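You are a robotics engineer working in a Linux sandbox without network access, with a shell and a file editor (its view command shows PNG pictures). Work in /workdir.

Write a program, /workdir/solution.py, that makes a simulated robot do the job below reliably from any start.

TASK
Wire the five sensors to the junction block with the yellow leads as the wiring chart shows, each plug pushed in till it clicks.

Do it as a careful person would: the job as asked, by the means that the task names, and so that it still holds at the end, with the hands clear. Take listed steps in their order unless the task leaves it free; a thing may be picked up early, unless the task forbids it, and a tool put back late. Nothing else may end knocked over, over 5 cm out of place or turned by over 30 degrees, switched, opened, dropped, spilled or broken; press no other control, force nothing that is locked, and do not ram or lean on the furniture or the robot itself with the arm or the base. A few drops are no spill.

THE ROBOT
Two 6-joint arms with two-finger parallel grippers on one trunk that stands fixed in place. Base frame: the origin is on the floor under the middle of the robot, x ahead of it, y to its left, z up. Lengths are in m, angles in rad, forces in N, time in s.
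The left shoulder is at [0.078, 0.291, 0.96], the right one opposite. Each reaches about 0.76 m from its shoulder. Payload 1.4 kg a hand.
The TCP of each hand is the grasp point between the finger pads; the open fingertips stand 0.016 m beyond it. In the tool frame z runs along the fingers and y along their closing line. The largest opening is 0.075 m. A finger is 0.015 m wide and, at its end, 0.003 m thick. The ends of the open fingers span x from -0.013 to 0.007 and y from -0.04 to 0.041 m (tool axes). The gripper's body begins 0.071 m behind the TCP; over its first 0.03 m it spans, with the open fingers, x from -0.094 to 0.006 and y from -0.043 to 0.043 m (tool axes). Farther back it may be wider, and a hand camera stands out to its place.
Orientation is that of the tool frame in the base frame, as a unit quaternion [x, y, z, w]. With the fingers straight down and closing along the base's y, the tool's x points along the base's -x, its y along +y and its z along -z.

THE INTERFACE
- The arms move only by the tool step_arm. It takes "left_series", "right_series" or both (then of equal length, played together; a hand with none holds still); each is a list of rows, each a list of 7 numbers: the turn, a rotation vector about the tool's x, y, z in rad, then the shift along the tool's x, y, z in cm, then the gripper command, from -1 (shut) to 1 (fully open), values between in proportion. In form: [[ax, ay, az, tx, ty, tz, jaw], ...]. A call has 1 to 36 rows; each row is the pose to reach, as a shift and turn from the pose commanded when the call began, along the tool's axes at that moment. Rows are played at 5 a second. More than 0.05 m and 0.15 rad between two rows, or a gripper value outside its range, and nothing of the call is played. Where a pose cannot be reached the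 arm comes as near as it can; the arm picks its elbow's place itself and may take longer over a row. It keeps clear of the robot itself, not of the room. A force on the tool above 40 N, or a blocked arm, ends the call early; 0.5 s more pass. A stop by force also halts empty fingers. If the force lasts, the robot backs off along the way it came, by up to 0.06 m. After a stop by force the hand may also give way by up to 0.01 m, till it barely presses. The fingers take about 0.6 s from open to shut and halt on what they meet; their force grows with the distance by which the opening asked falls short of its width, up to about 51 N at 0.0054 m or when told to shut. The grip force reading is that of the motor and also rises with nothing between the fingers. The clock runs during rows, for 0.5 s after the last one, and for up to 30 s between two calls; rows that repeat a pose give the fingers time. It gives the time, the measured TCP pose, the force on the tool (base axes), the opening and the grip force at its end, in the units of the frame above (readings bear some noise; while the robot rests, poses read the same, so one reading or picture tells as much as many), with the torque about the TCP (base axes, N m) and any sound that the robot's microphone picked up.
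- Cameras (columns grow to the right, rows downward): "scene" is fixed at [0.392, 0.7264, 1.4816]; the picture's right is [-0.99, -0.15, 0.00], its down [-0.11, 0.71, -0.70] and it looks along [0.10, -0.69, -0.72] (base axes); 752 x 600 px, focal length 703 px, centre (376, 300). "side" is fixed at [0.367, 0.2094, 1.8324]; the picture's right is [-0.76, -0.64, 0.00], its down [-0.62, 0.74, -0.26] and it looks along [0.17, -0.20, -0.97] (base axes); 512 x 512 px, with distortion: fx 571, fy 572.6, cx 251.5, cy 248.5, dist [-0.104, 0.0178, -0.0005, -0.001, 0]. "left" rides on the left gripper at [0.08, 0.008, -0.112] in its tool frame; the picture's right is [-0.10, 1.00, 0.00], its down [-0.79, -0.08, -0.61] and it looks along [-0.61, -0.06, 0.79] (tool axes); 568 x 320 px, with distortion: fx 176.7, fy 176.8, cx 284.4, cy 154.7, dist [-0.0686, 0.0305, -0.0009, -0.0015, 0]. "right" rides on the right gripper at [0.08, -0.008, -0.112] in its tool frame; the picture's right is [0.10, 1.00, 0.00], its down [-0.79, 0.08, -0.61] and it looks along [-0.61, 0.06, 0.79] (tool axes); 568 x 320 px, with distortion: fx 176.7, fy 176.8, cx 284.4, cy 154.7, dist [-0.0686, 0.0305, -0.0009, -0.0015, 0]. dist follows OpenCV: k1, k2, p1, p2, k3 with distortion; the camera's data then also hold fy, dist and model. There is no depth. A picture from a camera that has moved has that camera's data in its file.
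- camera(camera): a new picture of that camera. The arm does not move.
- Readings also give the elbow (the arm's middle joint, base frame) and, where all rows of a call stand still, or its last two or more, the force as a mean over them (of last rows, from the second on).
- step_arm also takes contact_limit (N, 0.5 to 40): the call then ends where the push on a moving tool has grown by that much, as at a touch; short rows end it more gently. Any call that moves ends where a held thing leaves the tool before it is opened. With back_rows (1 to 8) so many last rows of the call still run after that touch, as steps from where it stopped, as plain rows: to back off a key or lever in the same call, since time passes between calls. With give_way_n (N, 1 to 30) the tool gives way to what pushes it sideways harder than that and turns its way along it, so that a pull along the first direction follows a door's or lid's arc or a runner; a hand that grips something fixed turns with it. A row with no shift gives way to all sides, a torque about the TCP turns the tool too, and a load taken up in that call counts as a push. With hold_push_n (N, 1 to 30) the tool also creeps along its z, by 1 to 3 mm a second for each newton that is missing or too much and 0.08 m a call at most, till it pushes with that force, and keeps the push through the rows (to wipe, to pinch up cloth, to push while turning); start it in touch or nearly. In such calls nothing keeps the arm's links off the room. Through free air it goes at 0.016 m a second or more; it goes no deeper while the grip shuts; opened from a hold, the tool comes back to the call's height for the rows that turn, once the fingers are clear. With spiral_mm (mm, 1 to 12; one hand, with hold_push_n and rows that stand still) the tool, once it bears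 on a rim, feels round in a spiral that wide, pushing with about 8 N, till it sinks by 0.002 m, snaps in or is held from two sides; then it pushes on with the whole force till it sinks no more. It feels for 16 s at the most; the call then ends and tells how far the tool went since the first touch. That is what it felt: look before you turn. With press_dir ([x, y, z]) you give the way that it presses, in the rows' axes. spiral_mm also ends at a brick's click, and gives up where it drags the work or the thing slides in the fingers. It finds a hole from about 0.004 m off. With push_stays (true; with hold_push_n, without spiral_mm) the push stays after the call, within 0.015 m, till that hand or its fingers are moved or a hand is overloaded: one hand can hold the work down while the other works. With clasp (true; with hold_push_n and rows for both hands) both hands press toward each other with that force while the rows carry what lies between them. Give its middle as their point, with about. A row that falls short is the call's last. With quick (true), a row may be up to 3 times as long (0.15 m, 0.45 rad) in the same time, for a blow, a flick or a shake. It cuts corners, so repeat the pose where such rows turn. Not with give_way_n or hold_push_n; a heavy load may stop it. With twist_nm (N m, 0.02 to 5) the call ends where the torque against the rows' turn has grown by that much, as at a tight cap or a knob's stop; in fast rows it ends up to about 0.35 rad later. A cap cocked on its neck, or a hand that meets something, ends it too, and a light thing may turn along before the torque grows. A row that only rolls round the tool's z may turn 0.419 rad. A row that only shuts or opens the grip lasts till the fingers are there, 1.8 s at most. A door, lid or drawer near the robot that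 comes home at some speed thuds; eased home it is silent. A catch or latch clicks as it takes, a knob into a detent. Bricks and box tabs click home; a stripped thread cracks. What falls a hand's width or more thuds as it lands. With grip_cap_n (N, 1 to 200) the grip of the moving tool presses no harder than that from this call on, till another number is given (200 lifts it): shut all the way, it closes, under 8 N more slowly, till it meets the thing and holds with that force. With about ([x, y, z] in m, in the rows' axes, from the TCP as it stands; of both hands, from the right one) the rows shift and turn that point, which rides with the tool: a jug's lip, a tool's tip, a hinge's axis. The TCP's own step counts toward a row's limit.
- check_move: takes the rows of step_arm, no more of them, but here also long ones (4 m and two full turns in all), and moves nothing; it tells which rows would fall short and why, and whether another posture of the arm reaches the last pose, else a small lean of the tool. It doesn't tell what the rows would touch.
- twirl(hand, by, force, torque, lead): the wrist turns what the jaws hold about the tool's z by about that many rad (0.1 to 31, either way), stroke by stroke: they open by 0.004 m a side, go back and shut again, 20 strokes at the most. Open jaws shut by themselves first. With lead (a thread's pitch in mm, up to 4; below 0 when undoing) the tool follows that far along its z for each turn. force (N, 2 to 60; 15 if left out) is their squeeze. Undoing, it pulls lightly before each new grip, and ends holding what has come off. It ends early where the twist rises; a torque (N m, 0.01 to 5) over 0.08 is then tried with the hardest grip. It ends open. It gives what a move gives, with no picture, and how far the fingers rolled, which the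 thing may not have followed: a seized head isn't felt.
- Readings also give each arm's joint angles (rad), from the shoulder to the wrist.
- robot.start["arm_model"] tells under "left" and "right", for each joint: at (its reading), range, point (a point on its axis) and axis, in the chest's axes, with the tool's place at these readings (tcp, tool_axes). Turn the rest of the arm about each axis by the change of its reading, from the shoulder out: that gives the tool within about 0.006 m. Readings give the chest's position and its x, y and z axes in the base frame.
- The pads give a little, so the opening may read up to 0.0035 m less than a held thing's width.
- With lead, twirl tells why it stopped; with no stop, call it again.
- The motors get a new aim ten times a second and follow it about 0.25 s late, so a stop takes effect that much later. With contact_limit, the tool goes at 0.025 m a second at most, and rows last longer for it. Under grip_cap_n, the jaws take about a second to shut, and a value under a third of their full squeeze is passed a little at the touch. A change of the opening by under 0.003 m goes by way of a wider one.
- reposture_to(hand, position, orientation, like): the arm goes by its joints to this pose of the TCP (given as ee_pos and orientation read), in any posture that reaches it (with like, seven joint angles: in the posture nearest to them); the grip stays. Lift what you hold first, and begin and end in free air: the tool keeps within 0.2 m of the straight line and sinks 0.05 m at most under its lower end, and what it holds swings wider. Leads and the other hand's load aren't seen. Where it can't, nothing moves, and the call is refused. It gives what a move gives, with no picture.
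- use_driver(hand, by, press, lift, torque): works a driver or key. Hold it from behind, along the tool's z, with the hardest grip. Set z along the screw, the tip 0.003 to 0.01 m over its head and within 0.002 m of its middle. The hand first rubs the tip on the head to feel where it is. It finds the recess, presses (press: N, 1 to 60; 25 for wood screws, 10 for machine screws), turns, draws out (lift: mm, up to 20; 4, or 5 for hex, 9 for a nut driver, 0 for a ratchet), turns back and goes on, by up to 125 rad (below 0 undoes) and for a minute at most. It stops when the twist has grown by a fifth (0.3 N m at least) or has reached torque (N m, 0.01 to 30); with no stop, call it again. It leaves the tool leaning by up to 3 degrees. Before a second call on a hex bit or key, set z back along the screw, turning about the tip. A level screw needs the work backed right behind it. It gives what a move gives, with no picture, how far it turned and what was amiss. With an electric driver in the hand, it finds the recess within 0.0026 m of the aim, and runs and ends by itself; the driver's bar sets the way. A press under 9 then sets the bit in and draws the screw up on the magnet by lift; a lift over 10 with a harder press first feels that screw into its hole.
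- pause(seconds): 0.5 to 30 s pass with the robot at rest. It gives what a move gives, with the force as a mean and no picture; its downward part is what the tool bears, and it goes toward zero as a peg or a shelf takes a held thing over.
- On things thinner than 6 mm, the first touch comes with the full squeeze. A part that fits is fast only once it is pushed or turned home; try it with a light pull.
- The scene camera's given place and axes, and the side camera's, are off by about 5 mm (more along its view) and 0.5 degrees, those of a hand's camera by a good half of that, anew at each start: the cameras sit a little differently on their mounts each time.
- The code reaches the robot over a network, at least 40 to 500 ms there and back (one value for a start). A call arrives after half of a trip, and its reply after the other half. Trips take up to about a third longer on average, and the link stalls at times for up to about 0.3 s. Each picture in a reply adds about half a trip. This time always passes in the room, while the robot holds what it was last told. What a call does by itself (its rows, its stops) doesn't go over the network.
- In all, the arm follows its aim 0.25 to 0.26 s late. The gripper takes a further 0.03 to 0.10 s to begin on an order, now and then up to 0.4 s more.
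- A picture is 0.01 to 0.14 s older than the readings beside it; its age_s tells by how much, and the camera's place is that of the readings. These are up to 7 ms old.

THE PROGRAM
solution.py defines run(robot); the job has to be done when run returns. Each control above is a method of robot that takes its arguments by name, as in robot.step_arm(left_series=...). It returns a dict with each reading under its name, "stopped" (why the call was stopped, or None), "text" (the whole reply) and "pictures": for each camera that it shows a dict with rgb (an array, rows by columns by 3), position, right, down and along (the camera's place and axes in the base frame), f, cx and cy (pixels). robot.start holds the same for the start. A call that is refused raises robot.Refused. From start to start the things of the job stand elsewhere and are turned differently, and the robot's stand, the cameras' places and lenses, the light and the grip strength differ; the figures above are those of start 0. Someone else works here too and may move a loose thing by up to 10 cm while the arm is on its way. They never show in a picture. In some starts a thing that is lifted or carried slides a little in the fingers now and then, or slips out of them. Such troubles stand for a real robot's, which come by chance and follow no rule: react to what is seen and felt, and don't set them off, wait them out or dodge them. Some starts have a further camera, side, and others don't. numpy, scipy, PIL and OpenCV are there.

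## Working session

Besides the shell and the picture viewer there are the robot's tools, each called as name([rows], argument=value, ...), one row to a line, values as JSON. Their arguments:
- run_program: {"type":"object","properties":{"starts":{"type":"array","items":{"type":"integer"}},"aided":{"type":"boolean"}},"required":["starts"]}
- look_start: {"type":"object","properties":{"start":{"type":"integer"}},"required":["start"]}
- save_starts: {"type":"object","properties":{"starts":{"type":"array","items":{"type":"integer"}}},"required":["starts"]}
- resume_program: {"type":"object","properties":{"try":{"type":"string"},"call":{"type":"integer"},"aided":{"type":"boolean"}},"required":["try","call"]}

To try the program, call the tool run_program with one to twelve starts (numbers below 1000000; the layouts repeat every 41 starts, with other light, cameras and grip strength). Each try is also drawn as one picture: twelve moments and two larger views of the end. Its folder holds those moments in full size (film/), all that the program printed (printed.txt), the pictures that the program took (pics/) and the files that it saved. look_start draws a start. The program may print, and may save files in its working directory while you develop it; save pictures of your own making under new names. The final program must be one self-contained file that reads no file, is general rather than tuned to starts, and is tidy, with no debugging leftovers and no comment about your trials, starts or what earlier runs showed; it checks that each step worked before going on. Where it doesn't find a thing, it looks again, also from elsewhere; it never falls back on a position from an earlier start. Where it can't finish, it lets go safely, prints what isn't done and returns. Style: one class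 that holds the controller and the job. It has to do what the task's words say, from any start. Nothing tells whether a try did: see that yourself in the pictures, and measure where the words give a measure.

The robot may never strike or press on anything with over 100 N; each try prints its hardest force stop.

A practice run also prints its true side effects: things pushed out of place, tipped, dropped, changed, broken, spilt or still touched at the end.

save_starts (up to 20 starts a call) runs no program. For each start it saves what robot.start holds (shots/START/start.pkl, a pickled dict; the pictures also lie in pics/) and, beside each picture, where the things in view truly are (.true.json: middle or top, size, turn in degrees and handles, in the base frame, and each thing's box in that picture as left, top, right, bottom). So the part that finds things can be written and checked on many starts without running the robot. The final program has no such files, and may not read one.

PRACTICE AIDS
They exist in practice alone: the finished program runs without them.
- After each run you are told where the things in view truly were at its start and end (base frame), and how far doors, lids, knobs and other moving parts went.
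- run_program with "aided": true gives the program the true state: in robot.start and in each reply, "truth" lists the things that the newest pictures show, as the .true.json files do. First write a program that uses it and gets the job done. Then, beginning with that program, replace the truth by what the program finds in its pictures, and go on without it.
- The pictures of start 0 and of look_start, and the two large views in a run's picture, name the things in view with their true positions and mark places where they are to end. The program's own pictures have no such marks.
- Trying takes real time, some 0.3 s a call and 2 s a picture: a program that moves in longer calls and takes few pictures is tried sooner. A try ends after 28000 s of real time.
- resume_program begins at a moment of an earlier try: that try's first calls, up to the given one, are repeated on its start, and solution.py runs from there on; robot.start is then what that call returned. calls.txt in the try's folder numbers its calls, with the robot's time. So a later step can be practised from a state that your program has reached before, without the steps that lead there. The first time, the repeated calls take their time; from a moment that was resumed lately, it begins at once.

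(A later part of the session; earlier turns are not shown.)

```bash
cd /workdir && wc -l src/*.py dev/*.py && cat build.sh && cat src/00_head.py src/10_kin.py src/15_clear.py
```

```text
   163 src/00_head.py
    94 src/10_kin.py
    62 src/15_clear.py
   138 src/20_move.py
   235 src/30_plate.py
   123 src/40_plug.py
    62 src/45_held.py
   245 src/50_hand.py
   100 src/70_job.py
    17 dev/ba.py
    34 dev/ba2.py
    53 dev/base.py
    20 dev/cam.py
     4 dev/ed.py
    15 dev/fa.py
    17 dev/gd.py
    23 dev/hd.py
    34 dev/kfit.py
    34 dev/kin.py
    66 dev/lab.py
    18 dev/mont.py
    13 dev/ov.py
    12 dev/pr.py
     9 dev/pv.py
    43 dev/reach.py
    87 dev/reg0.py
    18 dev/sm.py
    32 dev/sol_job.py
    11 dev/sv.py
    12 dev/t1.py
     7 dev/t10.py
     8 dev/t11.py
    18 dev/t12.py
    13 dev/t2.py
    13 dev/t3.py
    15 dev/t4.py
    12 dev/t5.py
    23 dev/t6.py
    28 dev/t7.py
     8 dev/t8.py
    21 dev/t9.py
    26 dev/truecam.py
    19 dev/vis.py
  1222 dev/wiring.py
  3227 total
#!/bin/bash
cd /workdir && cat src/[0-9]*.py > dev/wiring.py
"""Wire five sensors to the junction block as the wiring chart shows."""
import itertools
from types import SimpleNamespace as Record

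import cv2
import numpy as np
from scipy.optimize import least_squares, linear_sum_assignment
from scipy.spatial.transform import Rotation

HANDS = {"left": 1, "right": -1}
UP = np.array([0.0, 0.0, 1.0])
MM = 0.001

COLOURS = {"blue": (35, 90, 195), "red": (195, 35, 40), "purple": (135, 70, 185),
           "orange": (240, 120, 30), "green": (35, 135, 65), "yellow": (215, 205, 35),
           "white": (235, 235, 235), "dark": (50, 50, 53), "steel": (160, 165, 170),
           "wood": (175, 145, 105)}
YELLOW, WHITE, DARK, STEEL, WOOD = range(5, 10)
SENSOR_NAMES = ("RAM UP", "RAM DOWN", "GAUGE", "FEEDER", "DIAL")

# The mounting plate in mm, from the mouth of the middle port: x away from the labels, y along it.
PORT_Y = (84, 42, 0, -42, -84)
SENSOR_Y = (305, 235, 165, -185, -275)
SENSOR_X, SENSOR_Z, PLATE_Z, TABLE_Z = 2, 8, -26, -32
SOCKETS = np.array([(0, y, 0) for y in PORT_Y] + [(SENSOR_X, y, SENSOR_Z) for y in SENSOR_Y]) * MM

# A plug from its tip back, in mm: where each part begins and ends, its radius and its look.
BLACK, METAL, CABLE = range(3)
PLUG = ((0, 10, 2.2, METAL), (10, 19, 6.3, METAL), (19, 40.5, 5.8, BLACK), (40.5, 51, 3.1, BLACK),
        (51, 59, 2, CABLE))
PLUG_RADIUS, PIN_RADIUS, CABLE_RADIUS, LEAD = 0.0065, 0.0022, 0.002, 0.504
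PIN, WAIST, GRIP, TAIL = 0.010, 0.028, 0.035, 0.051

# The hand in its tool frame.
FINGER_APEX = np.array([0.006, 0.0387, 0.0145])
FINGER = np.array([(7, 0, 15), (-4, 0, 15), (7, 3, 15), (7, 0, -60), (7, 30, -50),
                   (-94, 0, -50)]) * MM
AJAR, PINCH, CRUISE = 0.024, 0.0075, 0.16
LIGHT, GENTLE, FIRM = 3, 6, 200

# The trunk and the arms' pedestals as boxes, from the chest.
TRUNK = np.array([(-0.2, -0.44, -0.2, 0.16, 0.44, -0.097), (0, 0.25, -0.2, 0.11, 0.35, 0.04),
                  (0, -0.35, -0.2, 0.11, -0.25, 0.04)])
JOINT_STIFFNESS = np.array([80, 80, 80, 12, 12, 12])
JOINT_LAG = np.array([0.005, 0.012, 0.009, 0.010, 0.009, 0.007])

# What is calibrated for each arm, and the spread expected of it.
BASE, OFFSET, SAG, MOUNT, LOCAL = (slice(0, 3), slice(3, 9), slice(9, 13), slice(13, 19),
                                   slice(19, 25))
SPREAD = np.r_[[0.012] * 3, 0.015, 0.01, 0.015, 0.035, 0.025, 0.05, [0.008] * 4,
               [0.003] * 3, [0.007] * 3, [0.0012] * 3, [0.004] * 3]


def unit(v):
    v = np.asarray(v, float)
    return v / np.maximum(np.linalg.norm(v, axis=-1, keepdims=True), 1e-12)


def turn(v):
    return Rotation.from_rotvec(v).as_matrix()


def pose(rotation, position):
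    matrix = np.eye(4)
    matrix[:3, :3], matrix[:3, 3] = rotation, position
    return matrix


def axes(z, x):
    """The rotation with this z axis and its x axis nearest to x."""
    z = unit(z)
    x = unit(np.asarray(x, float) - np.dot(x, z) * z)
    return np.column_stack([x, np.cross(z, x), z])


def nudge(v):
    """A pose from a shift and a rotation vector."""
    return pose(turn(v[3:]), v[:3])


def between(a, b):
    """The shift and rotation vector that lead from pose a to pose b, in a's axes."""
    step = np.linalg.inv(a) @ b
    return np.r_[step[:3, 3], Rotation.from_matrix(step[:3, :3]).as_rotvec()]


def apply(matrix, points):
    return np.asarray(points, float) @ matrix[:3, :3].T + matrix[:3, 3]


def shifted(matrix, by):
    return pose(matrix[:3, :3], matrix[:3, 3] + by)


def gap(points, boxes):
    """The distance of each point from each box (low corner, high corner); negative inside."""
    out = np.maximum(boxes[:, :3] - points[:, None], points[:, None] - boxes[:, 3:])
    return np.linalg.norm(np.maximum(out, 0), axis=2) + np.minimum(out.max(2), 0)


def project(view, points, place=None):
    """Pixels of world points; what lies behind the camera lands far outside the picture."""
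    place = view.pose if place is None else place
    local = (np.asarray(points, float) - place[:3, 3]) @ place[:3, :3]
    depth = np.maximum(local[..., 2], 1e-5)
    x, y = np.clip(local[..., 0] / depth, -3, 3), np.clip(local[..., 1] / depth, -3, 3)
    k1, k2, p1, p2, k3 = view.dist
    r = x * x + y * y
    gain = 1 + r * (k1 + r * (k2 + r * k3))
    u = x * gain + 2 * p1 * x * y + p2 * (r + 2 * x * x)
    v = y * gain + p1 * (r + 2 * y * y) + 2 * p2 * x * y
    return np.stack([view.K[0, 0] * u + view.K[0, 2], view.K[1, 1] * v + view.K[1, 2]], -1)


def sight(view, pixels):
    """Unit directions of pixels in the world."""
    pixels = np.asarray(pixels, float)
    flat = cv2.undistortPointsIter(pixels.reshape(-1, 1, 2), view.K, view.dist, None, None,
                                   (3, 30, 1e-8)).reshape(-1, 2)
    rays = np.c_[flat, np.ones(len(flat))] @ view.pose[:3, :3].T
    return unit(rays).reshape(pixels.shape[:-1] + (3,))


def at_height(view, pixels, z):
    rays, eye = sight(view, pixels), view.pose[:3, 3]
    return eye + rays * (z - eye[2]) / np.minimum(rays[..., 2:], -1e-3)


def sample(image, pixels, outside=0.0):
    """The image at a 2-D array of pixels."""
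    pixels = np.clip(pixels, -10, 5000).astype(np.float32)
    return cv2.remap(image, pixels[..., 0], pixels[..., 1], cv2.INTER_LINEAR,
                     borderValue=(outside,) * 4)


def blur(image, sigma):
    return cv2.GaussianBlur(image, (0, 0), sigma)


def ramp(value, low, high):
    return np.clip((value - low) / (high - low), 0, 1)


class Wiring:
    """The controller of both arms and the wiring job."""

    def __init__(self, robot):
        self.robot = robot
        self.reading = dict(robot.start)
        self.links = {hand: self.measure_links(hand) for hand in HANDS}
        self.error = {hand: np.zeros(len(SPREAD)) for hand in HANDS}
        self.doubt = {hand: np.diag(SPREAD ** 2) for hand in HANDS}
        self.aim = {hand: self.joints(hand) for hand in HANDS}
        self.load = {hand: np.zeros(6) for hand in HANDS}
        self.sounds = []
        self.fixed_at = dict(self.aim)
        self.jaw = {hand: 0.075 for hand in HANDS}
        self.stripes = list(range(5))
        self.pattern = self.plug_pattern()
        self.plate = None
        self.table = None
        self.chart = None
        self.seated = set()

    # ---------------------------------------------------------------- kinematics

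    def measure_links(self, hand):
        """Link lengths and joint ranges, from the arm model turned to a square posture."""
        model = self.robot.start["arm_model"][hand]
        square = np.array([0, 0, 0, np.pi / 2, 0, np.pi / 2, 0])
        chain, points, ranges = pose(np.eye(3), self.robot.start["chest position"]), [], []
        for joint, along in zip((0, 1, 3, 4, 5, 6), (2, 1, 1, 1, 2, 0)):
            point = apply(chain, model["point"][joint])
            axis = chain[:3, :3] @ unit(model["axis"][joint])
            rotation = turn(axis * (square[joint] - model["at"][joint]))
            chain = pose(rotation, point - rotation @ point) @ chain
            points.append(point)
            ranges.append(np.sort(np.sign(axis[along]) * (model["range"][joint] - square[joint])))
        fore, tcp = points[3] - points[2], apply(chain, model["tcp"])
        return Record(foot=np.r_[points[0][:2], points[1][2]], shoulder=(points[1] - points[0])[0],
                      upper=(points[2] - points[1])[2], fore=np.hypot(fore[0], fore[2]),
                      bend=np.arctan2(fore[0], fore[2]), wrist=(points[4] - points[3])[0],
                      tool=np.array([points[5][2] - tcp[2], 0, tcp[0] - points[4][0]]),
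                      ranges=np.array(ranges))

    def forward(self, hand, q):
        arm = self.links[hand]
        fore, pitch = q[1] + q[2] + arm.bend, q[1] + q[2] + q[3]
        reach = (arm.shoulder + arm.upper * np.sin(q[1]) + arm.fore * np.sin(fore)
                 + arm.wrist * np.cos(pitch))
        height = arm.upper * np.cos(q[1]) + arm.fore * np.cos(fore) - arm.wrist * np.sin(pitch)
        a, b, c, d, e = turn([[0, 0, q[0]], [0, pitch, 0], [0, 0, q[4]], [q[5], 0, 0],
                              [0, np.pi / 2, 0]])
        rotation = a @ b @ c @ d @ e
        return pose(rotation, arm.foot + a @ [reach, 0, height] + rotation @ arm.tool)

    def inverse(self, hand, tool):
        """Joint angles for a pose; beyond reach the elbow's angle leaves its range."""
        arm = self.links[hand]
        centre = apply(tool, -arm.tool) - arm.foot
        swing = np.arctan2(centre[1], centre[0])
        m = turn([0, 0, -swing]) @ tool[:3, :3]
        pitch = np.arctan2(-m[2, 2], m[0, 2])
        reach = np.hypot(centre[0], centre[1]) - arm.shoulder - arm.wrist * np.cos(pitch)
        height = centre[2] + arm.wrist * np.sin(pitch)
        cosine = (reach ** 2 + height ** 2 - arm.upper ** 2 - arm.fore ** 2) / (
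            2 * arm.upper * arm.fore)
        elbow = np.arccos(max(cosine, -1)) if cosine <= 1 else 1 - cosine
        lean = np.arctan2(reach, height) - np.arctan2(arm.fore * np.sin(elbow),
                                                      arm.upper + arm.fore * np.cos(elbow))
        return np.array([swing, lean, elbow - arm.bend, pitch - lean - elbow + arm.bend,
                         np.arcsin(np.clip(m[1, 2], -1, 1)), np.arctan2(m[1, 0], m[1, 1])])

    def jacobian(self, hand, q, point):
        """How a point of the tool moves with each joint."""
        here = apply(self.forward(hand, q), point)
        return np.array([apply(self.forward(hand, q + 1e-5 * step), point) - here
                         for step in np.eye(6)]).T / 1e-5

    def margin(self, hand, q):
        """How far (rad) a posture is from the joints' ends and from a straight elbow."""
        arm = self.links[hand]
        return min((q - arm.ranges[:, 0]).min(), (arm.ranges[:, 1] - q).min(),
                   (q[2] + arm.bend - 0.2) / 2)

    def read_pose(self, hand):
        return pose(Rotation.from_quat(self.reading[hand + "_orientation"]).as_matrix(),
                    self.reading[hand + "_ee_pos"])

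    def joints(self, hand):
        return self.inverse(hand, self.read_pose(hand))

    @staticmethod
    def joint_error(q, error):
        pitch = q[1] + q[2] + q[3]
        load = [2 * np.sin(q[1]) - 1, np.cos(q[1] + q[2]) - 1, np.cos(pitch),
                np.sin(pitch) * np.sin(q[4])]
        return error[OFFSET] + np.r_[0, error[SAG] * load, 0]

    def kinship(self, hand, q):
        """How much of the error seen at the last camera fix still holds in posture q."""
        return np.exp(-np.linalg.norm(q - self.fixed_at[hand]) / 0.8)

    def tool(self, hand, q=None, error=None):
        """Where the tool truly is when the joints read q."""
        q = self.joints(hand) if q is None else q
        error = self.error[hand] if error is None else error
        arm = shifted(self.forward(hand, q + self.joint_error(q, error)), error[BASE])
        return arm @ nudge(error[LOCAL] * self.kinship(hand, q))

    def posture(self, hand, tool):
        """The joint readings at which the tool truly has this pose."""
        error = self.error[hand]
        tool = shifted(tool, -error[BASE])
        q = self.inverse(hand, tool) - error[OFFSET]
        tool = tool @ nudge(-error[LOCAL] * self.kinship(hand, q))
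        return self.inverse(hand, tool) - self.joint_error(q, error)

    # ----------------------------------------------------------------- clearance

    @staticmethod
    def fittings():
        """The plate, the block and the sensors as boxes in the plate's frame."""
        return np.array([(-55, -340, TABLE_Z, 35, 350, PLATE_Z), (-40, -110, TABLE_Z, 20, 110, 0)]
                        + [(-38, y - 25, TABLE_Z, 18, y + 25, SENSOR_Z) for y in SENSOR_Y]) * MM

    def on_plate(self, points):
        return apply(np.linalg.inv(self.plate), points)

    def ground(self, points):
        """The height of the table or the plate under each of these points."""
        low, high = self.fittings()[0].reshape(2, 3)
        points = self.on_plate(points)
        above_plate = ((points > low) & (points < high))[..., :2].all(-1)
        return self.table + (PLATE_Z - TABLE_Z) * MM * above_plate

    @staticmethod
    def hand_balls(opening):
        """Balls that cover the fingers, the gripper and the camera: centres and radii."""
        balls = [(-44, 0, z, 33) for z in (-120, -150, -175)]
        balls += [(87, 0, -125, 17), (55, 0, -132, 8), (20, 0, -138, 8)]
        for side in (1, -1):
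            balls += [(x, 30 * side, -86, 17) for x in (-80, -44, -8)]
            for t in np.linspace(0.1, 1, 6):
                y = side * (opening / MM / 2 + 1.5 + 18 * t)
                balls += [(5 - 3 * t, y, 14 - 60 * t, 2 + 6 * t),
                          (-2 - 84 * t, y, 14 - 68 * t, 2 + 6 * t)]
        balls = np.array(balls) * MM
        return balls[:, :3], balls[:, 3]

    def room(self, hand, tool, push=None, point=None):
        """The hand's clearance (m) in a pose, where 0.1 rad to a joint's end counts as 1 cm."""
        aim = self.posture(hand, tool)
        if self.margin(hand, aim) < 0:
            return 0.1 * self.margin(hand, aim)
        room = 0.1 * self.margin(hand, aim)
        if push is not None:
            aim = aim + self.strain(hand, aim, push, point)
        centres, radii = self.hand_balls(AJAR)
        balls, chest = apply(tool, centres), self.robot.start["chest position"]
        boxes = [*self.fittings()[1:], (-1, -1, -1, 1, 1, TABLE_Z * MM - 0.008),
                 (-0.1, -1, -1, 1, -0.5, 0.08)]
        boxes += [np.tile(SOCKETS[s], 2) + np.array([-5, -5, 0, 5, 5, 40]) * MM
                  for s in self.seated]
        gaps = [gap(self.on_plate(balls), np.array(boxes)), gap(balls - chest, TRUNK),
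                gap(apply(self.forward(hand, aim), centres) - chest, TRUNK)]
        if self.chart is not None:
            gaps.append(gap(apply(np.linalg.inv(self.chart), balls), CHART_BOX))
        return min(room, 0.1 * self.margin(hand, aim), (np.hstack(gaps).min(1) - radii).min())

    def nearest_posture(self, hand, tool):
        """A posture within the joints' ranges that has the tool at or near this pose."""
        arm = self.links[hand]
        for _ in range(30):
            q = self.posture(hand, tool)
            if q[2] + arm.bend > 0.3:
                break
            tool = shifted(tool, 0.005 * unit((arm.foot - tool[:3, 3]) * [1, 1, 0]))
        return np.clip(q, arm.ranges[:, 0] + 0.03, arm.ranges[:, 1] - 0.03)
```

```bash
cd /workdir && cat src/20_move.py src/30_plate.py
```

```text
    # -------------------------------------------------------------------- motion

    def note(self, reply):
        self.reading = reply
        self.sounds += str(reply.get("heard", "")).replace(",", " ").split()
        return reply

    def force(self, hand):
        return np.array(self.reading.get(hand + "_mean force",
                                         self.reading[hand + "_contact_force"]))

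    def rows(self, hand, origin, postures):
        origin = self.forward(hand, origin)
        moves = [between(origin, self.forward(hand, q)) for q in postures]
        return {hand + "_series": [np.r_[m[3:], 100 * m[:3], self.jaw[hand] / 0.0375 - 1].tolist()
                                   for m in moves]}

    def relax(self, hand):
        """Command the arm to be where it is, so that its command is known again."""
        here = self.read_pose(hand)
        self.aim[hand], self.load[hand] = self.joints(hand), np.zeros(6)
        for away in (0, 0.005, 0.015):
            goal = shifted(here, [away, 0, away])
            try:
                self.note(self.robot.reposture_to(
                    hand=hand, position=goal[:3, 3].tolist(),
                    orientation=Rotation.from_matrix(goal[:3, :3]).as_quat().tolist(),
                    like=list(self.reading[hand + "_joint angles"])))
            except self.robot.Refused:
                continue
            self.aim[hand] = self.inverse(hand, goal)
            return

    def play(self, hand, postures, **options):
        """Command these postures in turn, in steps short enough; True if all were played."""
        path = [self.aim[hand]]
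        for goal in postures:
            start = path[-1]
            for count in itertools.count(1):
                steps = [start + (goal - start) * k / count for k in range(count + 1)]
                tools = [self.forward(hand, q) for q in steps]
                moves = np.array([between(a, b) for a, b in zip(tools, tools[1:])])
                if (np.linalg.norm(moves.reshape(-1, 2, 3), axis=2) < (0.04, 0.14)).all():
                    break
            path += steps[1:]
        for first in range(0, len(path) - 1, 36):
            part = path[first:first + 37]
            reply = self.note(self.robot.step_arm(**self.rows(hand, part[0], part[1:]), **options))
            self.aim[hand] = part[-1]
            if reply["stopped"] or "out of reach" in reply["text"]:
                self.relax(hand)
                return False
        return True

    def set_jaw(self, hand, opening, rows=2, **options):
        self.jaw[hand] = opening
        return self.play(hand, [self.aim[hand]] * rows, **options)

    @staticmethod
    def lag(q):
        """How far each joint trails its command through friction."""
        return JOINT_LAG * [1, 0.55 + 1.1 * max(np.sin(q[1]), 0), 1, 1, 1, 1]

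    def strain(self, hand, q, push, point):
        """How far the commands must lead the soft joints for a point of the tool to push so."""
        return self.jacobian(hand, q, point).T @ push / JOINT_STIFFNESS

    def glide(self, hand, goal, step=0.02, push=(0, 0, 0), point=(0, 0, 0), urge=2.0, **options):
        """Take the tool along a straight line, at its end pushing with a point of it.

        Each joint's command leads by its friction; a joint that fell short before leads by more,
        up to urge times as much.
        """
        q = self.joints(hand)
        start = self.tool(hand)
        move = between(start, goal)
        before, after = self.load[hand], self.strain(hand, self.posture(hand, goal), push, point)
        count = int(np.ceil(max(np.linalg.norm(move[:3]) / step, np.linalg.norm(move[3:]) / 0.1,
                                np.abs(after - before).max() / 0.015, 1)))
        lead, path = self.aim[hand] - q - before, []
        for k in range(1, count + 1):
            ahead = self.posture(hand, start @ nudge(move * k / count))
            way, lag = np.sign(ahead - q), self.lag(ahead)
            share = ramp(np.abs(ahead - q) * count, 0.0005, 0.002)
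            lead = np.clip(lead + share * (way * np.maximum(way * lead, 0.7 * lag) - lead),
                           -urge * lag, urge * lag)
            path.append(ahead + lead + before + (after - before) * k / count)
            q = ahead
        self.load[hand] = after
        return self.play(hand, path + path[-1:], **options)

    def settle(self, hand, goal, point, within, tries=4):
        """Close in on a pose until a point of the tool is within these x, y, z bounds of it."""
        for _ in range(tries):
            if (np.abs(apply(goal, point) - apply(self.tool(hand), point)) < within).all():
                break
            self.glide(hand, goal, 0.008)

    def route(self, hand, goal, height, anchor=None):
        """Postures up to this height over the plate, across, and down; all near a lead's anchor."""
        first, last = self.joints(hand), self.nearest_posture(hand, goal)
        if self.parked(hand):
            first[0] = 0.6 * HANDS[hand]
        ends = np.array([self.tool(hand, first)[:3, 3], goal[:3, 3]])
        tops = np.c_[ends[:, :2], np.maximum(ends[:, 2], self.plate[2, 3] + height)]
        count = int(max(np.linalg.norm(tops[1] - tops[0]) / 0.035,
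                        np.abs(last - first).max() / 0.12)) + 2
        rise, fall = ((tops - ends)[:, 2] / 0.035 + 2).astype(int)
        stations = [(0, p) for p in np.linspace(ends[0], tops[0], rise)[1:-1]]
        stations += zip(np.linspace(0, 1, count), np.linspace(*tops, count))
        stations += [(1, p) for p in np.linspace(tops[1], ends[1], fall)[1:-1]]
        path = []
        for share, place in stations:
            if anchor is not None:
                leash = max(0.8 * LEAD, *np.linalg.norm(ends - anchor, axis=1))
                place = anchor + unit(place - anchor) * min(np.linalg.norm(place - anchor), leash)
            rotation = self.tool(hand, first + share * (last - first))[:3, :3]
            path.append(self.nearest_posture(hand, pose(rotation, place)))
        return path + [last]

    def travel(self, hand, goal, height=CRUISE, anchor=None):
        path = self.route(hand, goal, height, anchor)
        self.load[hand] = np.zeros(6)
        return self.play(hand, path + path[-1:])

    def parked(self, hand):
        return HANDS[hand] * self.joints(hand)[0] > 1.5

    def park(self, hand):
        """Swing an arm out to its side, clear of the other arm and of the cameras' views."""
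        if self.parked(hand):
            return
        ahead, aside = (np.array([HANDS[hand] * swing, -0.1, 0.15, 1.35, 0, 0])
                        for swing in (0.6, 1.75))
        path = [ahead] if self.plate is None else self.route(hand, self.tool(hand, ahead), 0.2)
        self.load[hand] = np.zeros(6)
        self.play(hand, path + [aside])

    # -------------------------------------------------- cameras and the mounting plate

    def view_of(self, name, picture):
        rotation = np.column_stack([picture["right"], picture["down"], picture["along"]])
        view = Record(name=name, rgb=np.asarray(picture["rgb"], np.float32), fixed=False,
                      pose=pose(Rotation.from_matrix(rotation).as_matrix(), picture["position"]),
                      K=np.array([[picture["f"], 0, picture["cx"]],
                                  [0, picture.get("fy", picture["f"]), picture["cy"]], [0, 0, 1]]),
                      dist=np.array(picture.get("dist", np.zeros(5)), float))
        if name in HANDS:
            view.q, view.opening = self.joints(name), self.reading[name + "_opening"]
            view.mount = np.linalg.inv(self.read_pose(name)) @ view.pose
            view.pose = self.eye(view)
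        return view

    def eye(self, view, error=None):
        """Where a hand's camera truly was."""
        error = self.error[view.name] if error is None else error
        return self.tool(view.name, view.q, error) @ view.mount @ nudge(error[MOUNT])

    def look(self, name, fix=True):
        """A new picture; a hand's picture also corrects that arm's calibration."""
        view = self.view_of(name, self.robot.camera(camera=name)["pictures"][name])
        if name in HANDS and fix:
            self.fix_hand(view)
        return view

    def plate_edges(self):
        """Points on the plate's colour edges: place, outward normal, both colours, weight."""
        rows = []

        def edge(a, b, z, normal, inner, outer, weight, count):
            for t in (np.arange(count) + 0.5) / count:
                x, y = np.add(a, np.subtract(b, a) * t)
                rows.append([x * MM, y * MM, z * MM, *normal, 0, inner, outer, weight])

        for y, s in itertools.product(PORT_Y, (1, -1)):
            edge((-33.4, y + 12.3 * s), (-16.8, y + 12.3 * s), 0, (0, s), WHITE, YELLOW, 1, 5)
            edge((-34.35, y + 6 * s), (-34.35, y + 11.5 * s), 0, (-1, 0), WHITE, YELLOW, 1, 2)
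            edge((-15.75, y + 6 * s), (-15.75, y + 11.5 * s), 0, (1, 0), WHITE, YELLOW, 1, 3)
        for y, stripe in zip(SENSOR_Y, self.stripes):
            edge((-34.85, y - 21), (-34.85, y + 21), SENSOR_Z, (-1, 0), WHITE, DARK, 0.7, 8)
            edge((-20.25, y - 21), (-20.25, y + 21), SENSOR_Z, (1, 0), WHITE, stripe, 1, 8)
            edge((-12.2, y - 21), (-12.2, y + 21), SENSOR_Z, (1, 0), stripe, DARK, 1, 8)
            for s in (1, -1):
                side = y + 23.35 * s
                edge((-18.8, side), (-13.7, side), SENSOR_Z, (0, s), stripe, DARK, 1, 3)
                edge((-33.4, side), (-21.8, side), SENSOR_Z, (0, s), WHITE, DARK, 0.7, 3)
        edge((20.2, -105), (20.2, 105), -1, (1, 0), YELLOW, STEEL, 0.7, 30)
        edge((-54.5, -330), (-54.5, 340), TABLE_Z + 4, (-1, 0), STEEL, WOOD, 0.2, 40)
        rows = np.array(rows)
        return Record(points=rows[:, :3], normals=rows[:, 3:6], inner=rows[:, 6].astype(int),
                      outer=rows[:, 7].astype(int), weight=rows[:, 8])

    def plate_patches(self):
        """Points inside the plate's coloured areas, and their colours."""
        rows = []
        for y, s in itertools.product(PORT_Y, (1, -1)):
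            rows += [(x, y + 9 * s, 0, WHITE) for x in (-31, -25, -20)]
            rows += [(x, y + d * s, 0, YELLOW) for x, d in ((-25, 17), (-11, 12), (15, 6), (2, 16))]
        for (y, stripe), d in itertools.product(zip(SENSOR_Y, self.stripes), range(-18, 19, 9)):
            rows += [(x, y + d, SENSOR_Z, colour) for x, colour in
                     ((-15.5, stripe), (-17, stripe), (-22.5, WHITE), (-9, DARK))]
        rows = np.array(rows)
        return rows[:, :3] * MM, rows[:, 3].astype(int)

    @staticmethod
    def colour_maps(rgb):
        """How much each pixel looks like each colour up to DARK."""
        value = rgb.max(2)
        tint, level = (rgb + 8) / (value[..., None] + 8), value / np.percentile(value, 75)
        maps = []
        for index, colour in enumerate(list(COLOURS.values())[:DARK]):
            gap = (tint - np.add(colour, 8) / (max(colour) + 8)) ** 2
            gap = gap @ (1, 1, 0.3 if index == YELLOW else 1)
            floor = 0.55 if index == WHITE else 0.2
            maps.append(np.exp(-gap / (0.03 if index >= YELLOW else 0.05))
                        * ramp(level, floor, floor + 0.25))
        return np.array(maps + [ramp(level, 0.65, 0.45)], np.float32)

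    def match_colours(self, view, doubt):
        """The camera correction, drawn from its doubt, that best lays the plate on its colours."""
        points, colours = self.plate_patches()
        points = apply(np.linalg.inv(view.pose) @ self.plate, points)
        maps = np.pad(self.colour_maps(view.rgb) - 0.25, ((0, 0), (1, 1), (1, 1)))
        root, random = np.linalg.cholesky(doubt), np.random.default_rng(0)
        draws = np.vstack([np.zeros(6), 1.3 * random.normal(size=(2500, 6))])
        for stage, sigma in enumerate((3, 2, 1.5, 1)):
            soft = np.array([blur(m, sigma) for m in maps])
            soft[:, [0, -1]] = soft[:, :, [0, -1]] = 0
            moves = draws @ root.T
            local = (points - moves[:, None, :3]) @ turn(moves[:, 3:])
            u, v = np.moveaxis(np.round(project(view, local, np.eye(4))).astype(int) + 1, -1, 0)
            score = soft[colours, v.clip(0, soft.shape[1] - 1), u.clip(0, soft.shape[2] - 1)]
            best = draws[np.argsort(0.3 * (draws ** 2).sum(1) - score.sum(1))[:20]]
            draws = np.vstack([best, np.repeat(best, 50, 0)
                               + 0.35 * 0.7 ** stage * random.normal(size=(1000, 6))])
        return root @ best[0]

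    def match_edges(self, view, place, edges, reach):
        """Seek each edge point along its normal: points, pixels, normals, weights, total weight."""
        points = apply(self.plate, edges.points)
        outward = edges.normals @ self.plate[:3, :3].T * MM
        pixels = project(view, points, place)
        along = project(view, points + np.cross(outward, UP), place) - pixels
        normals = unit(along[:, ::-1] * (1, -1))
        scale = (normals * (project(view, points + outward, place) - pixels)).sum(1)
        normals *= np.sign(scale)[:, None]
        steps = np.arange(-reach - 2, reach + 2.01, 0.5)
        profile = sample(view.rgb, pixels[:, None] + steps[:, None] * normals[:, None])
        palette = np.array(list(COLOURS.values()), float)
        inner, outer = palette[edges.inner], palette[edges.outer]
        contrast = np.linalg.norm(inner - outer, axis=1)[:, None]
        wanted = np.hstack([inner, outer])[:, None]
        seen = np.concatenate([profile[:, :-6], profile[:, 6:]], 2)
        gain = (seen * wanted).sum(2) / (wanted ** 2).sum(2)
        misfit = np.linalg.norm(seen - gain[..., None] * wanted, axis=2) / (gain * contrast + 1)
        slope = ((profile[:, 1:-5] - profile[:, 5:-1]) * (inner - outer)[:, None]).sum(2)
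        slope /= contrast ** 2
        before, here, after, misfit = slope[:, :-2], slope[:, 1:-1], slope[:, 2:], misfit[:, 1:-1]
        merit = np.where((here >= before) & (here > after) & (misfit < 0.45) & (here > 0.15),
                         here * (0.7 - misfit), -1)
        best = np.arange(len(merit)), merit.argmax(1)
        offset = steps[4:-4][best[1]] + 0.25 * (before - after)[best] / np.minimum(
            (before - 2 * here + after)[best], -1e-6)
        weight = (edges.weight * ramp(np.abs(scale), 0.15, 0.7)
                  * ramp(np.linalg.norm(along, axis=1), 0, 1)
                  * ((pixels > 4) & (pixels < np.array(view.rgb.shape[1::-1]) - 5)).all(1))
        found = (merit[best] > 0) & (weight > 0)
        pixels = pixels + offset[:, None] * normals
        return points[found], pixels[found], normals[found], weight[found], weight.sum()

    def register(self, view, doubt):
        """The camera correction that fits the plate, with its remaining doubt; None if unsure."""
        move, edges = self.match_colours(view, doubt), self.plate_edges()
        whiten = np.linalg.inv(np.linalg.cholesky(doubt))
        for reach in (5, 3, 2, 1.5):
            points, pixels, normals, weight, total = self.match_edges(
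                view, view.pose @ nudge(move), edges, reach)

            def miss(v):
                return ((project(view, points, view.pose @ nudge(v)) - pixels) * normals).sum(1)

            def cost(v):
                r = miss(v) / (0.3 * reach)
                return np.r_[np.sign(r) * np.sqrt(np.log1p(r * r)) * weight, whiten @ v]

            fit = least_squares(cost, move, x_scale=np.sqrt(np.diag(doubt)), max_nfev=25)
            move = fit.x
        support = weight[np.abs(miss(move)) < 0.7].sum()
        view.support = support, total
        if support < max(30, 0.45 * total):
            return None
        return move, np.linalg.inv(fit.jac.T @ fit.jac)

    def fix_hand(self, view):
        """Update an arm's calibration from how its camera sees the plate."""
        hand = view.name
        error, keep = self.error[hand], np.ones(len(SPREAD))
        keep[LOCAL] = 0.97 * self.kinship(hand, view.q)
        error *= keep
        doubt = self.doubt[hand] * np.outer(keep, keep) + np.diag((1 - keep ** 2) * SPREAD ** 2)
        self.fixed_at[hand], self.doubt[hand] = view.q, doubt
        view.pose = self.eye(view)
        slope = np.array([between(view.pose, self.eye(view, error + 1e-5 * step)) / 1e-5
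                          for step in np.eye(len(SPREAD))]).T
        before = slope @ doubt @ slope.T
        found = self.register(view, before)
        if found:
            gain = doubt @ slope.T @ np.linalg.inv(before)
            error += gain @ found[0]
            doubt += gain @ (found[1] - before) @ gain.T
            view.pose, view.fixed = self.eye(view), True

    def fix_fingers(self, views):
        """Calibrate a camera's mount from the open fingertips, dark in all of these views."""
        view, hand = views[-1], views[-1].name
        error, doubt = self.error[hand], self.doubt[hand]
        bright = np.max([v.rgb.max(2) / np.percentile(v.rgb.max(2), 75) for v in views], 0)

        def tips(e):
            return project(view, FINGER_APEX * [[1, 1, 1], [1, -1, 1]],
                           view.mount @ nudge(e[MOUNT])).ravel()

        grid = np.stack(np.meshgrid(np.arange(-14, 14.1, 0.25), np.arange(-14, 24.1, 0.25)), -1)
        seen = []
        for guess in tips(error).reshape(2, 2):
            patch = sample(bright.astype(np.float32), guess + grid)
            dark = patch < 0.5 * np.percentile(patch, 5) + 0.5 * min(np.percentile(patch, 70), 1.1)
            _, labels, stats, _ = cv2.connectedComponentsWithStats(dark.astype(np.uint8))
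            if len(stats) < 2:
                return False
            finger = grid[labels == 1 + stats[1:, cv2.CC_STAT_AREA].argmax()]
            top = finger[:, 1].min()
            seen += [guess[0] + finger[finger[:, 1] < top + 1.3, 0].mean(), guess[1] + top]
        miss = seen - tips(error)
        if np.abs(miss).max() > 13 or np.abs(miss[:2] - miss[2:]).max() > 7:
            return False
        slope = np.array([(tips(error + 1e-5 * step) - tips(error)) / 1e-5
                          for step in np.eye(len(SPREAD))]).T
        gain = doubt @ slope.T @ np.linalg.inv(slope @ doubt @ slope.T + 0.4 ** 2 * np.eye(4))
        error += gain @ miss
        doubt -= gain @ slope @ doubt
        return True

    def find_plate(self, view):
        """Seek the level plate anywhere before the robot; True if this view shows it."""
        cell, (points, colours) = 0.004, self.plate_patches()
        xs, ys = np.arange(0.05, 0.95, cell), np.arange(-0.8, 0.8, cell)
        maps, best = self.colour_maps(view.rgb), (0,)
        maps[:YELLOW] = maps[:YELLOW].max(0)
        for z in np.arange(0.65, 0.9, 0.02):
            pixels = project(view, np.stack(np.meshgrid(xs, ys, [z], indexing="ij"), -1)[:, :, 0])
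            flat = np.pad([blur(sample(m, pixels), 0.8) for m in maps], ((0,), (90,), (90,)))
            for yaw in np.arange(-0.3, 0.31, 0.025):
                cells = np.round(points @ turn(yaw * UP).T / cell).astype(int) + 90
                score = sum(flat[c, i:i + len(xs), j:j + len(ys)]
                            for c, (i, j, _) in zip(colours, cells))
                i, j = np.unravel_index(score.argmax(), score.shape)
                best = max(best, (score[i, j], xs[i], ys[j], z, yaw))
        if best[0] < 0.15 * len(points):
            return False
        self.plate = pose(turn(best[4] * UP), best[1:4])
        slope = np.array([between(view.pose, self.plate @ nudge(1e-5 * step)
                                  @ np.linalg.inv(self.plate) @ view.pose) / 1e-5
                          for step in np.eye(6)]).T
        spread = np.diag([0.006, 0.015, 0.015, 0.0003, 0.0003, 0.02]) ** 2
        found = self.register(view, slope @ spread @ slope.T)
        if not found:
            return False
        self.plate = view.pose @ np.linalg.inv(view.pose @ nudge(found[0])) @ self.plate
        self.plate = pose(axes(UP, self.plate[:3, 0]), self.plate[:3, 3])
        self.table = self.plate[2, 3] + TABLE_Z * MM
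        return True
```

```bash
cd /workdir && cat src/40_plug.py src/45_held.py
```

```text
    # ------------------------------------------------------ seeing plugs and leads

    def camera_in_hand(self, view):
        return view.mount @ nudge(self.error[view.name][MOUNT])

    def finger_mask(self, view):
        """1 where a view is free of its hand's fingers."""
        mask = np.ones(view.rgb.shape[:2], np.float32)
        if view.name in HANDS:
            for side in (1, -1):
                finger = project(view, (FINGER + [0, view.opening / 2, 0]) * [1, side, 1],
                                 self.camera_in_hand(view))
                cv2.fillConvexPoly(mask, cv2.convexHull(np.round(finger).astype(np.int32)), 0)
                mask[int(finger[3, 1]):, 160:-160] = 0
        return mask

    def lead_maps(self, view):
        """How black, metallic and cable-yellow each pixel is against the wood, and if it counts."""
        if not hasattr(view, "maps"):
            rgb = view.rgb + 4
            r, g, b = np.moveaxis(rgb, 2, 0)
            wooden = (r > 1.15 * b) & (r < 2.3 * b) & (g < 0.97 * r) & (g > 0.65 * r) & (r > 60)
            wood = np.median(rgb[wooden], 0) if wooden.sum() > 500 else COLOURS["wood"]
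            r, g, b = np.moveaxis(np.log(rgb / wood), 2, 0)
            cable = ramp(g - b, 0.1, 0.35) * ramp(g - r, 0, 0.07) * ramp(g, -1.6, -1.1)
            black = ramp(np.exp(g), 0.7, 0.3) * (1 - cable) * ramp(b - r, -0.15, 0.15)
            metal = ramp(b - r, 0.04, 0.25) * (1 - 0.6 * black)
            maps = np.dstack([black, metal, cable, np.ones_like(g)]).astype(np.float32)
            view.maps = blur(maps * self.finger_mask(view)[..., None], 0.5)
        return view.maps

    @staticmethod
    def plug_pattern():
        """Points in and around a plug: along, across, pixels further out; each map's weight."""
        rows = []
        for begin, end, radius, look in PLUG:
            count, weights = round((end - begin) / 2.2), np.r_[np.eye(3)[look], -0.5]
            for along, side in itertools.product(
                    begin + (np.arange(count) + 0.5) * (end - begin) / count, (1, -1)):
                for share, out in ((0.75, 1.3), (0.25, 2.5)) if radius > 5 else ((0.35, 1.5),):
                    rows.append([along * MM, side * share * radius * MM, 0, *weights])
                    rows.append([along * MM, side * radius * MM, side * out, *-weights])
        rows += [[along * MM, across * MM, 0, -0.5, -1, 0, 0.5]
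                 for along in (-1.2, -3) for across in (-1, 0, 1)]
        rows = np.array(rows)
        return rows[:, :3].T, rows[:, 3:] / (0.5 * len(rows))

    def plug_score(self, view, tips, ways):
        """How well plugs with these tips, pointing these ways, match a view: 1 at best."""
        (along, across, out), weights = self.pattern
        rays = tips - view.pose[:3, 3]
        across = across + out * (rays @ view.pose[:3, 2:3]) / view.K[0, 0]
        points = (tips[:, None] - along[:, None] * ways[:, None]
                  + across[..., None] * unit(np.cross(ways, rays))[:, None])
        return (sample(self.lead_maps(view), project(view, points)) * weights).sum((1, 2))

    @staticmethod
    def climb(score, spread, draws=1500):
        """The offsets within about this spread that maximise a score, and that score."""
        random = np.random.default_rng(0)
        tries = np.vstack([np.zeros(len(spread)), random.uniform(-1, 1, (draws, len(spread)))])
        for width in (0.15, 0.07, 0.03, 0.012, 0):
            values = score(tries * spread)
            best = tries[np.argsort(-values)[:8]]
            tries = np.vstack([best, np.repeat(best, 20, 0)
                               + width * random.normal(size=(160, len(spread)))])
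        return best[0] * spread, values.max()

    def fit_plug(self, view, waist, way, reach, swing, draws=1500):
        """The lying plug that a view shows near this one."""
        def plugs(offsets):
            return waist + offsets * [1, 1, 0], turn(offsets * UP) @ way

        def score(offsets):
            waists, ways = plugs(offsets)
            return self.plug_score(view, waists + WAIST * ways, ways)

        offsets, match = self.climb(score, [reach, reach, swing], draws)
        waist, way = plugs(offsets)
        return Record(waist=waist, way=way, match=match)

    def find_plugs(self, view):
        """All that looks like a plug lying on the table or the plate, the best first."""
        cell = 0.002
        grid = np.stack(np.meshgrid(np.arange(-0.14, 0.42, cell), np.arange(-0.56, 0.58, cell),
                                    [TABLE_Z * MM + PLUG_RADIUS], indexing="ij"), -1)[:, :, 0]
        flat = sample(self.lead_maps(view), project(view, apply(self.plate, grid)))
        black = flat[..., BLACK]
        spots = blur(black - cv2.morphologyEx(black, cv2.MORPH_OPEN, np.ones((13, 13))), 2)
        near_cable = cv2.dilate(blur(flat[..., CABLE], 1), np.ones((41, 41))) > 0.15
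        peaks = (spots == cv2.dilate(spots, np.ones((7, 7)))) & (spots > 0.25) & near_cable
        places = grid[peaks][np.argsort(-spots[peaks])]
        places = places[gap(places, self.fittings()[1:]).min(1) > 0.003][:40]
        plugs = [self.fit_plug(view, apply(self.plate, place), self.plate[:3, 1], 0.006, np.pi, 500)
                 for place in places]
        return sorted(plugs, key=lambda plug: -plug.match)

    def trace(self, view, plugs):
        """For each two plugs, the cost of the best lead-long yellow line that joins them."""
        step, bends = 0.008, np.linspace(-0.45, 0.45, 11)
        cable = self.lead_maps(view)[..., CABLE]
        cable = cable - cv2.morphologyEx(cable, cv2.MORPH_OPEN, np.ones((15, 15)))
        tails = np.array([plug.waist - (TAIL - WAIST) * plug.way for plug in plugs])[:, :2]
        headings = np.array([np.arctan2(plug.way[1], plug.way[0]) for plug in plugs])
        costs = np.full((len(plugs),) * 2, float(LEAD / step))
        for index, tail in enumerate(tails):
            at, heading, cost = tail[None], headings[[index]] + np.pi, np.zeros(1)
            for count in range(1, round(LEAD / step) + 3):
                heading = (heading[:, None] + bends).ravel()
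                cost = (cost[:, None] + 4 * bends ** 2).ravel()
                at = np.repeat(at, len(bends), 0) + step * np.c_[np.cos(heading), np.sin(heading)]
                points = np.c_[at, np.full(len(at), self.table + 0.002 + 0.004 / count)]
                cost = cost + 1 - sample(cable, project(view, points[None]))[0]
                order = np.argsort(cost)
                cells = np.round(np.c_[at / 0.002, heading / 0.2][order]) @ [1, 2e3, 4e6]
                keep = order[np.sort(np.unique(cells, return_index=True)[1])[:400]]
                at, heading, cost = at[keep], heading[keep], cost[keep]
                arrival = (cost[:, None] + ((at[:, None] - tails) ** 2).sum(2) / 0.005 ** 2
                           + 4 * (1 - np.cos(heading[:, None] - headings))
                           + ((count * step - LEAD) / 0.008) ** 2)
                costs[index] = np.minimum(costs[index], arrival.min(0))
        return np.minimum(costs, costs.T)

    @staticmethod
    def plug_edges():
        """Points on a plug's edges: along, facing, across, normal ahead and across, three weights.

        The weights count a step from black to lighter, a step of any kind and a step to yellow.
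        """
        rows = [(along, radius * np.cos(angle), radius * np.sin(angle), ahead, 0, *weights)
                for along, radius, angles, ahead, weights in (
                    (0.3, 0.5, (-1.6, 1.6), 1, (0, 5, 0)),
                    (10, 6.3, (-1, -0.8, -0.6, 0.6, 0.8, 1), 1, (0, 3, 0)),
                    (19, 5.8, np.linspace(-0.8, 0.8, 7), 1, (10, 0, 0)),
                    (50.8, 1.9, (-0.4, 0, 0.4), -1, (0, 0, 3))) for angle in angles]
        rows += [(along, 0, side * radius, -taper, side, *weights) for side in (1, -1)
                 for along, radius, taper, weights in (
                     *((s, 6.3, 0, (0, 2, 0)) for s in range(11, 19, 2)),
                     *((s, 5.8, 0, (3, 0, 0)) for s in range(20, 28, 2)),
                     *((41 + s, 5 - 0.55 * s, 0.4, (3, 0, 0)) for s in range(3)),
                     *((45 + s, 3.2 - 0.12 * s, 0.1, (2, 0, 0)) for s in (0, 2, 4)))]
        return np.array(rows).T * np.array([MM] * 5 + [0.005] * 3)[:, None]

    def held_score(self, view, tips, ways):
        """How well the edges of plugs, given in the tool's frame, match a hand's view."""
        along, facing, across, ahead, outward, *weights = self.plug_edges()[:, :, None]
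        eye = self.camera_in_hand(view)
        tips, ways = tips[:, None], ways[:, None]
        rays = unit(tips - along * ways - eye[:3, 3])
        sides = unit(np.cross(ways, rays))
        points = tips - along * ways + facing * np.cross(ways, sides) + across * sides
        normals = 1.1 * (ahead * np.cross(rays, sides) + outward * sides)
        rgb = view.rgb / np.percentile(view.rgb[..., 1], 75)
        image = np.dstack([np.tanh(rgb), np.log(rgb + 0.1) @ [1, 1, -1]]).astype(np.float32)
        step = (sample(image, project(view, points + normals, eye))
                - sample(image, project(view, points - normals, eye)))
        steps = step[..., :3].mean(2), np.abs(step[..., :3]).mean(2), step[..., 3]
        return sum(kind @ weight[:, 0] for kind, weight in zip(steps, weights))

    def surface(self, view, point, normal):
        """A surface of the plate in the frame of a tool that bears on it; None if unseen."""
        found = self.register(view, np.diag([0.003] * 3 + [0.012] * 3) ** 2)
        if not found:
            return None
        frame = self.camera_in_hand(view) @ np.linalg.inv(view.pose @ nudge(found[0]))
        return Record(point=apply(frame, point), normal=frame[:3, :3] @ normal)

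    def see_held(self, views, held, wall=None):
        """How the plug lies in the fingers, by views of it and by a wall that its collar touched."""
        def plugs(offsets):
            ways = turn(offsets[:, 3:] * [0, 1, 0]) @ held.way
            return held.tip + offsets[:, :3] + PIN * (ways - held.way), ways

        def score(offsets):
            tips, ways = plugs(offsets)
            misfit = np.log1p((offsets / [0.003, 0.003, 0.003, 0.1]) ** 2).sum(1)
            if wall:
                clear = (tips - PIN * ways - wall.point) @ wall.normal - PLUG_RADIUS
                misfit += 4 * np.log1p((clear / 0.001) ** 2)
            return np.mean([self.held_score(view, tips, ways) for view in views], 0) - 0.01 * misfit

        offsets, match = self.climb(score, [0.005, 0.0025, 0.005, 0.25], 4000)
        (tip,), (way,) = plugs(offsets[None])
        return Record(pinch=tip + way * (way @ (held.pinch - tip)), tip=tip, way=way, match=match)
```

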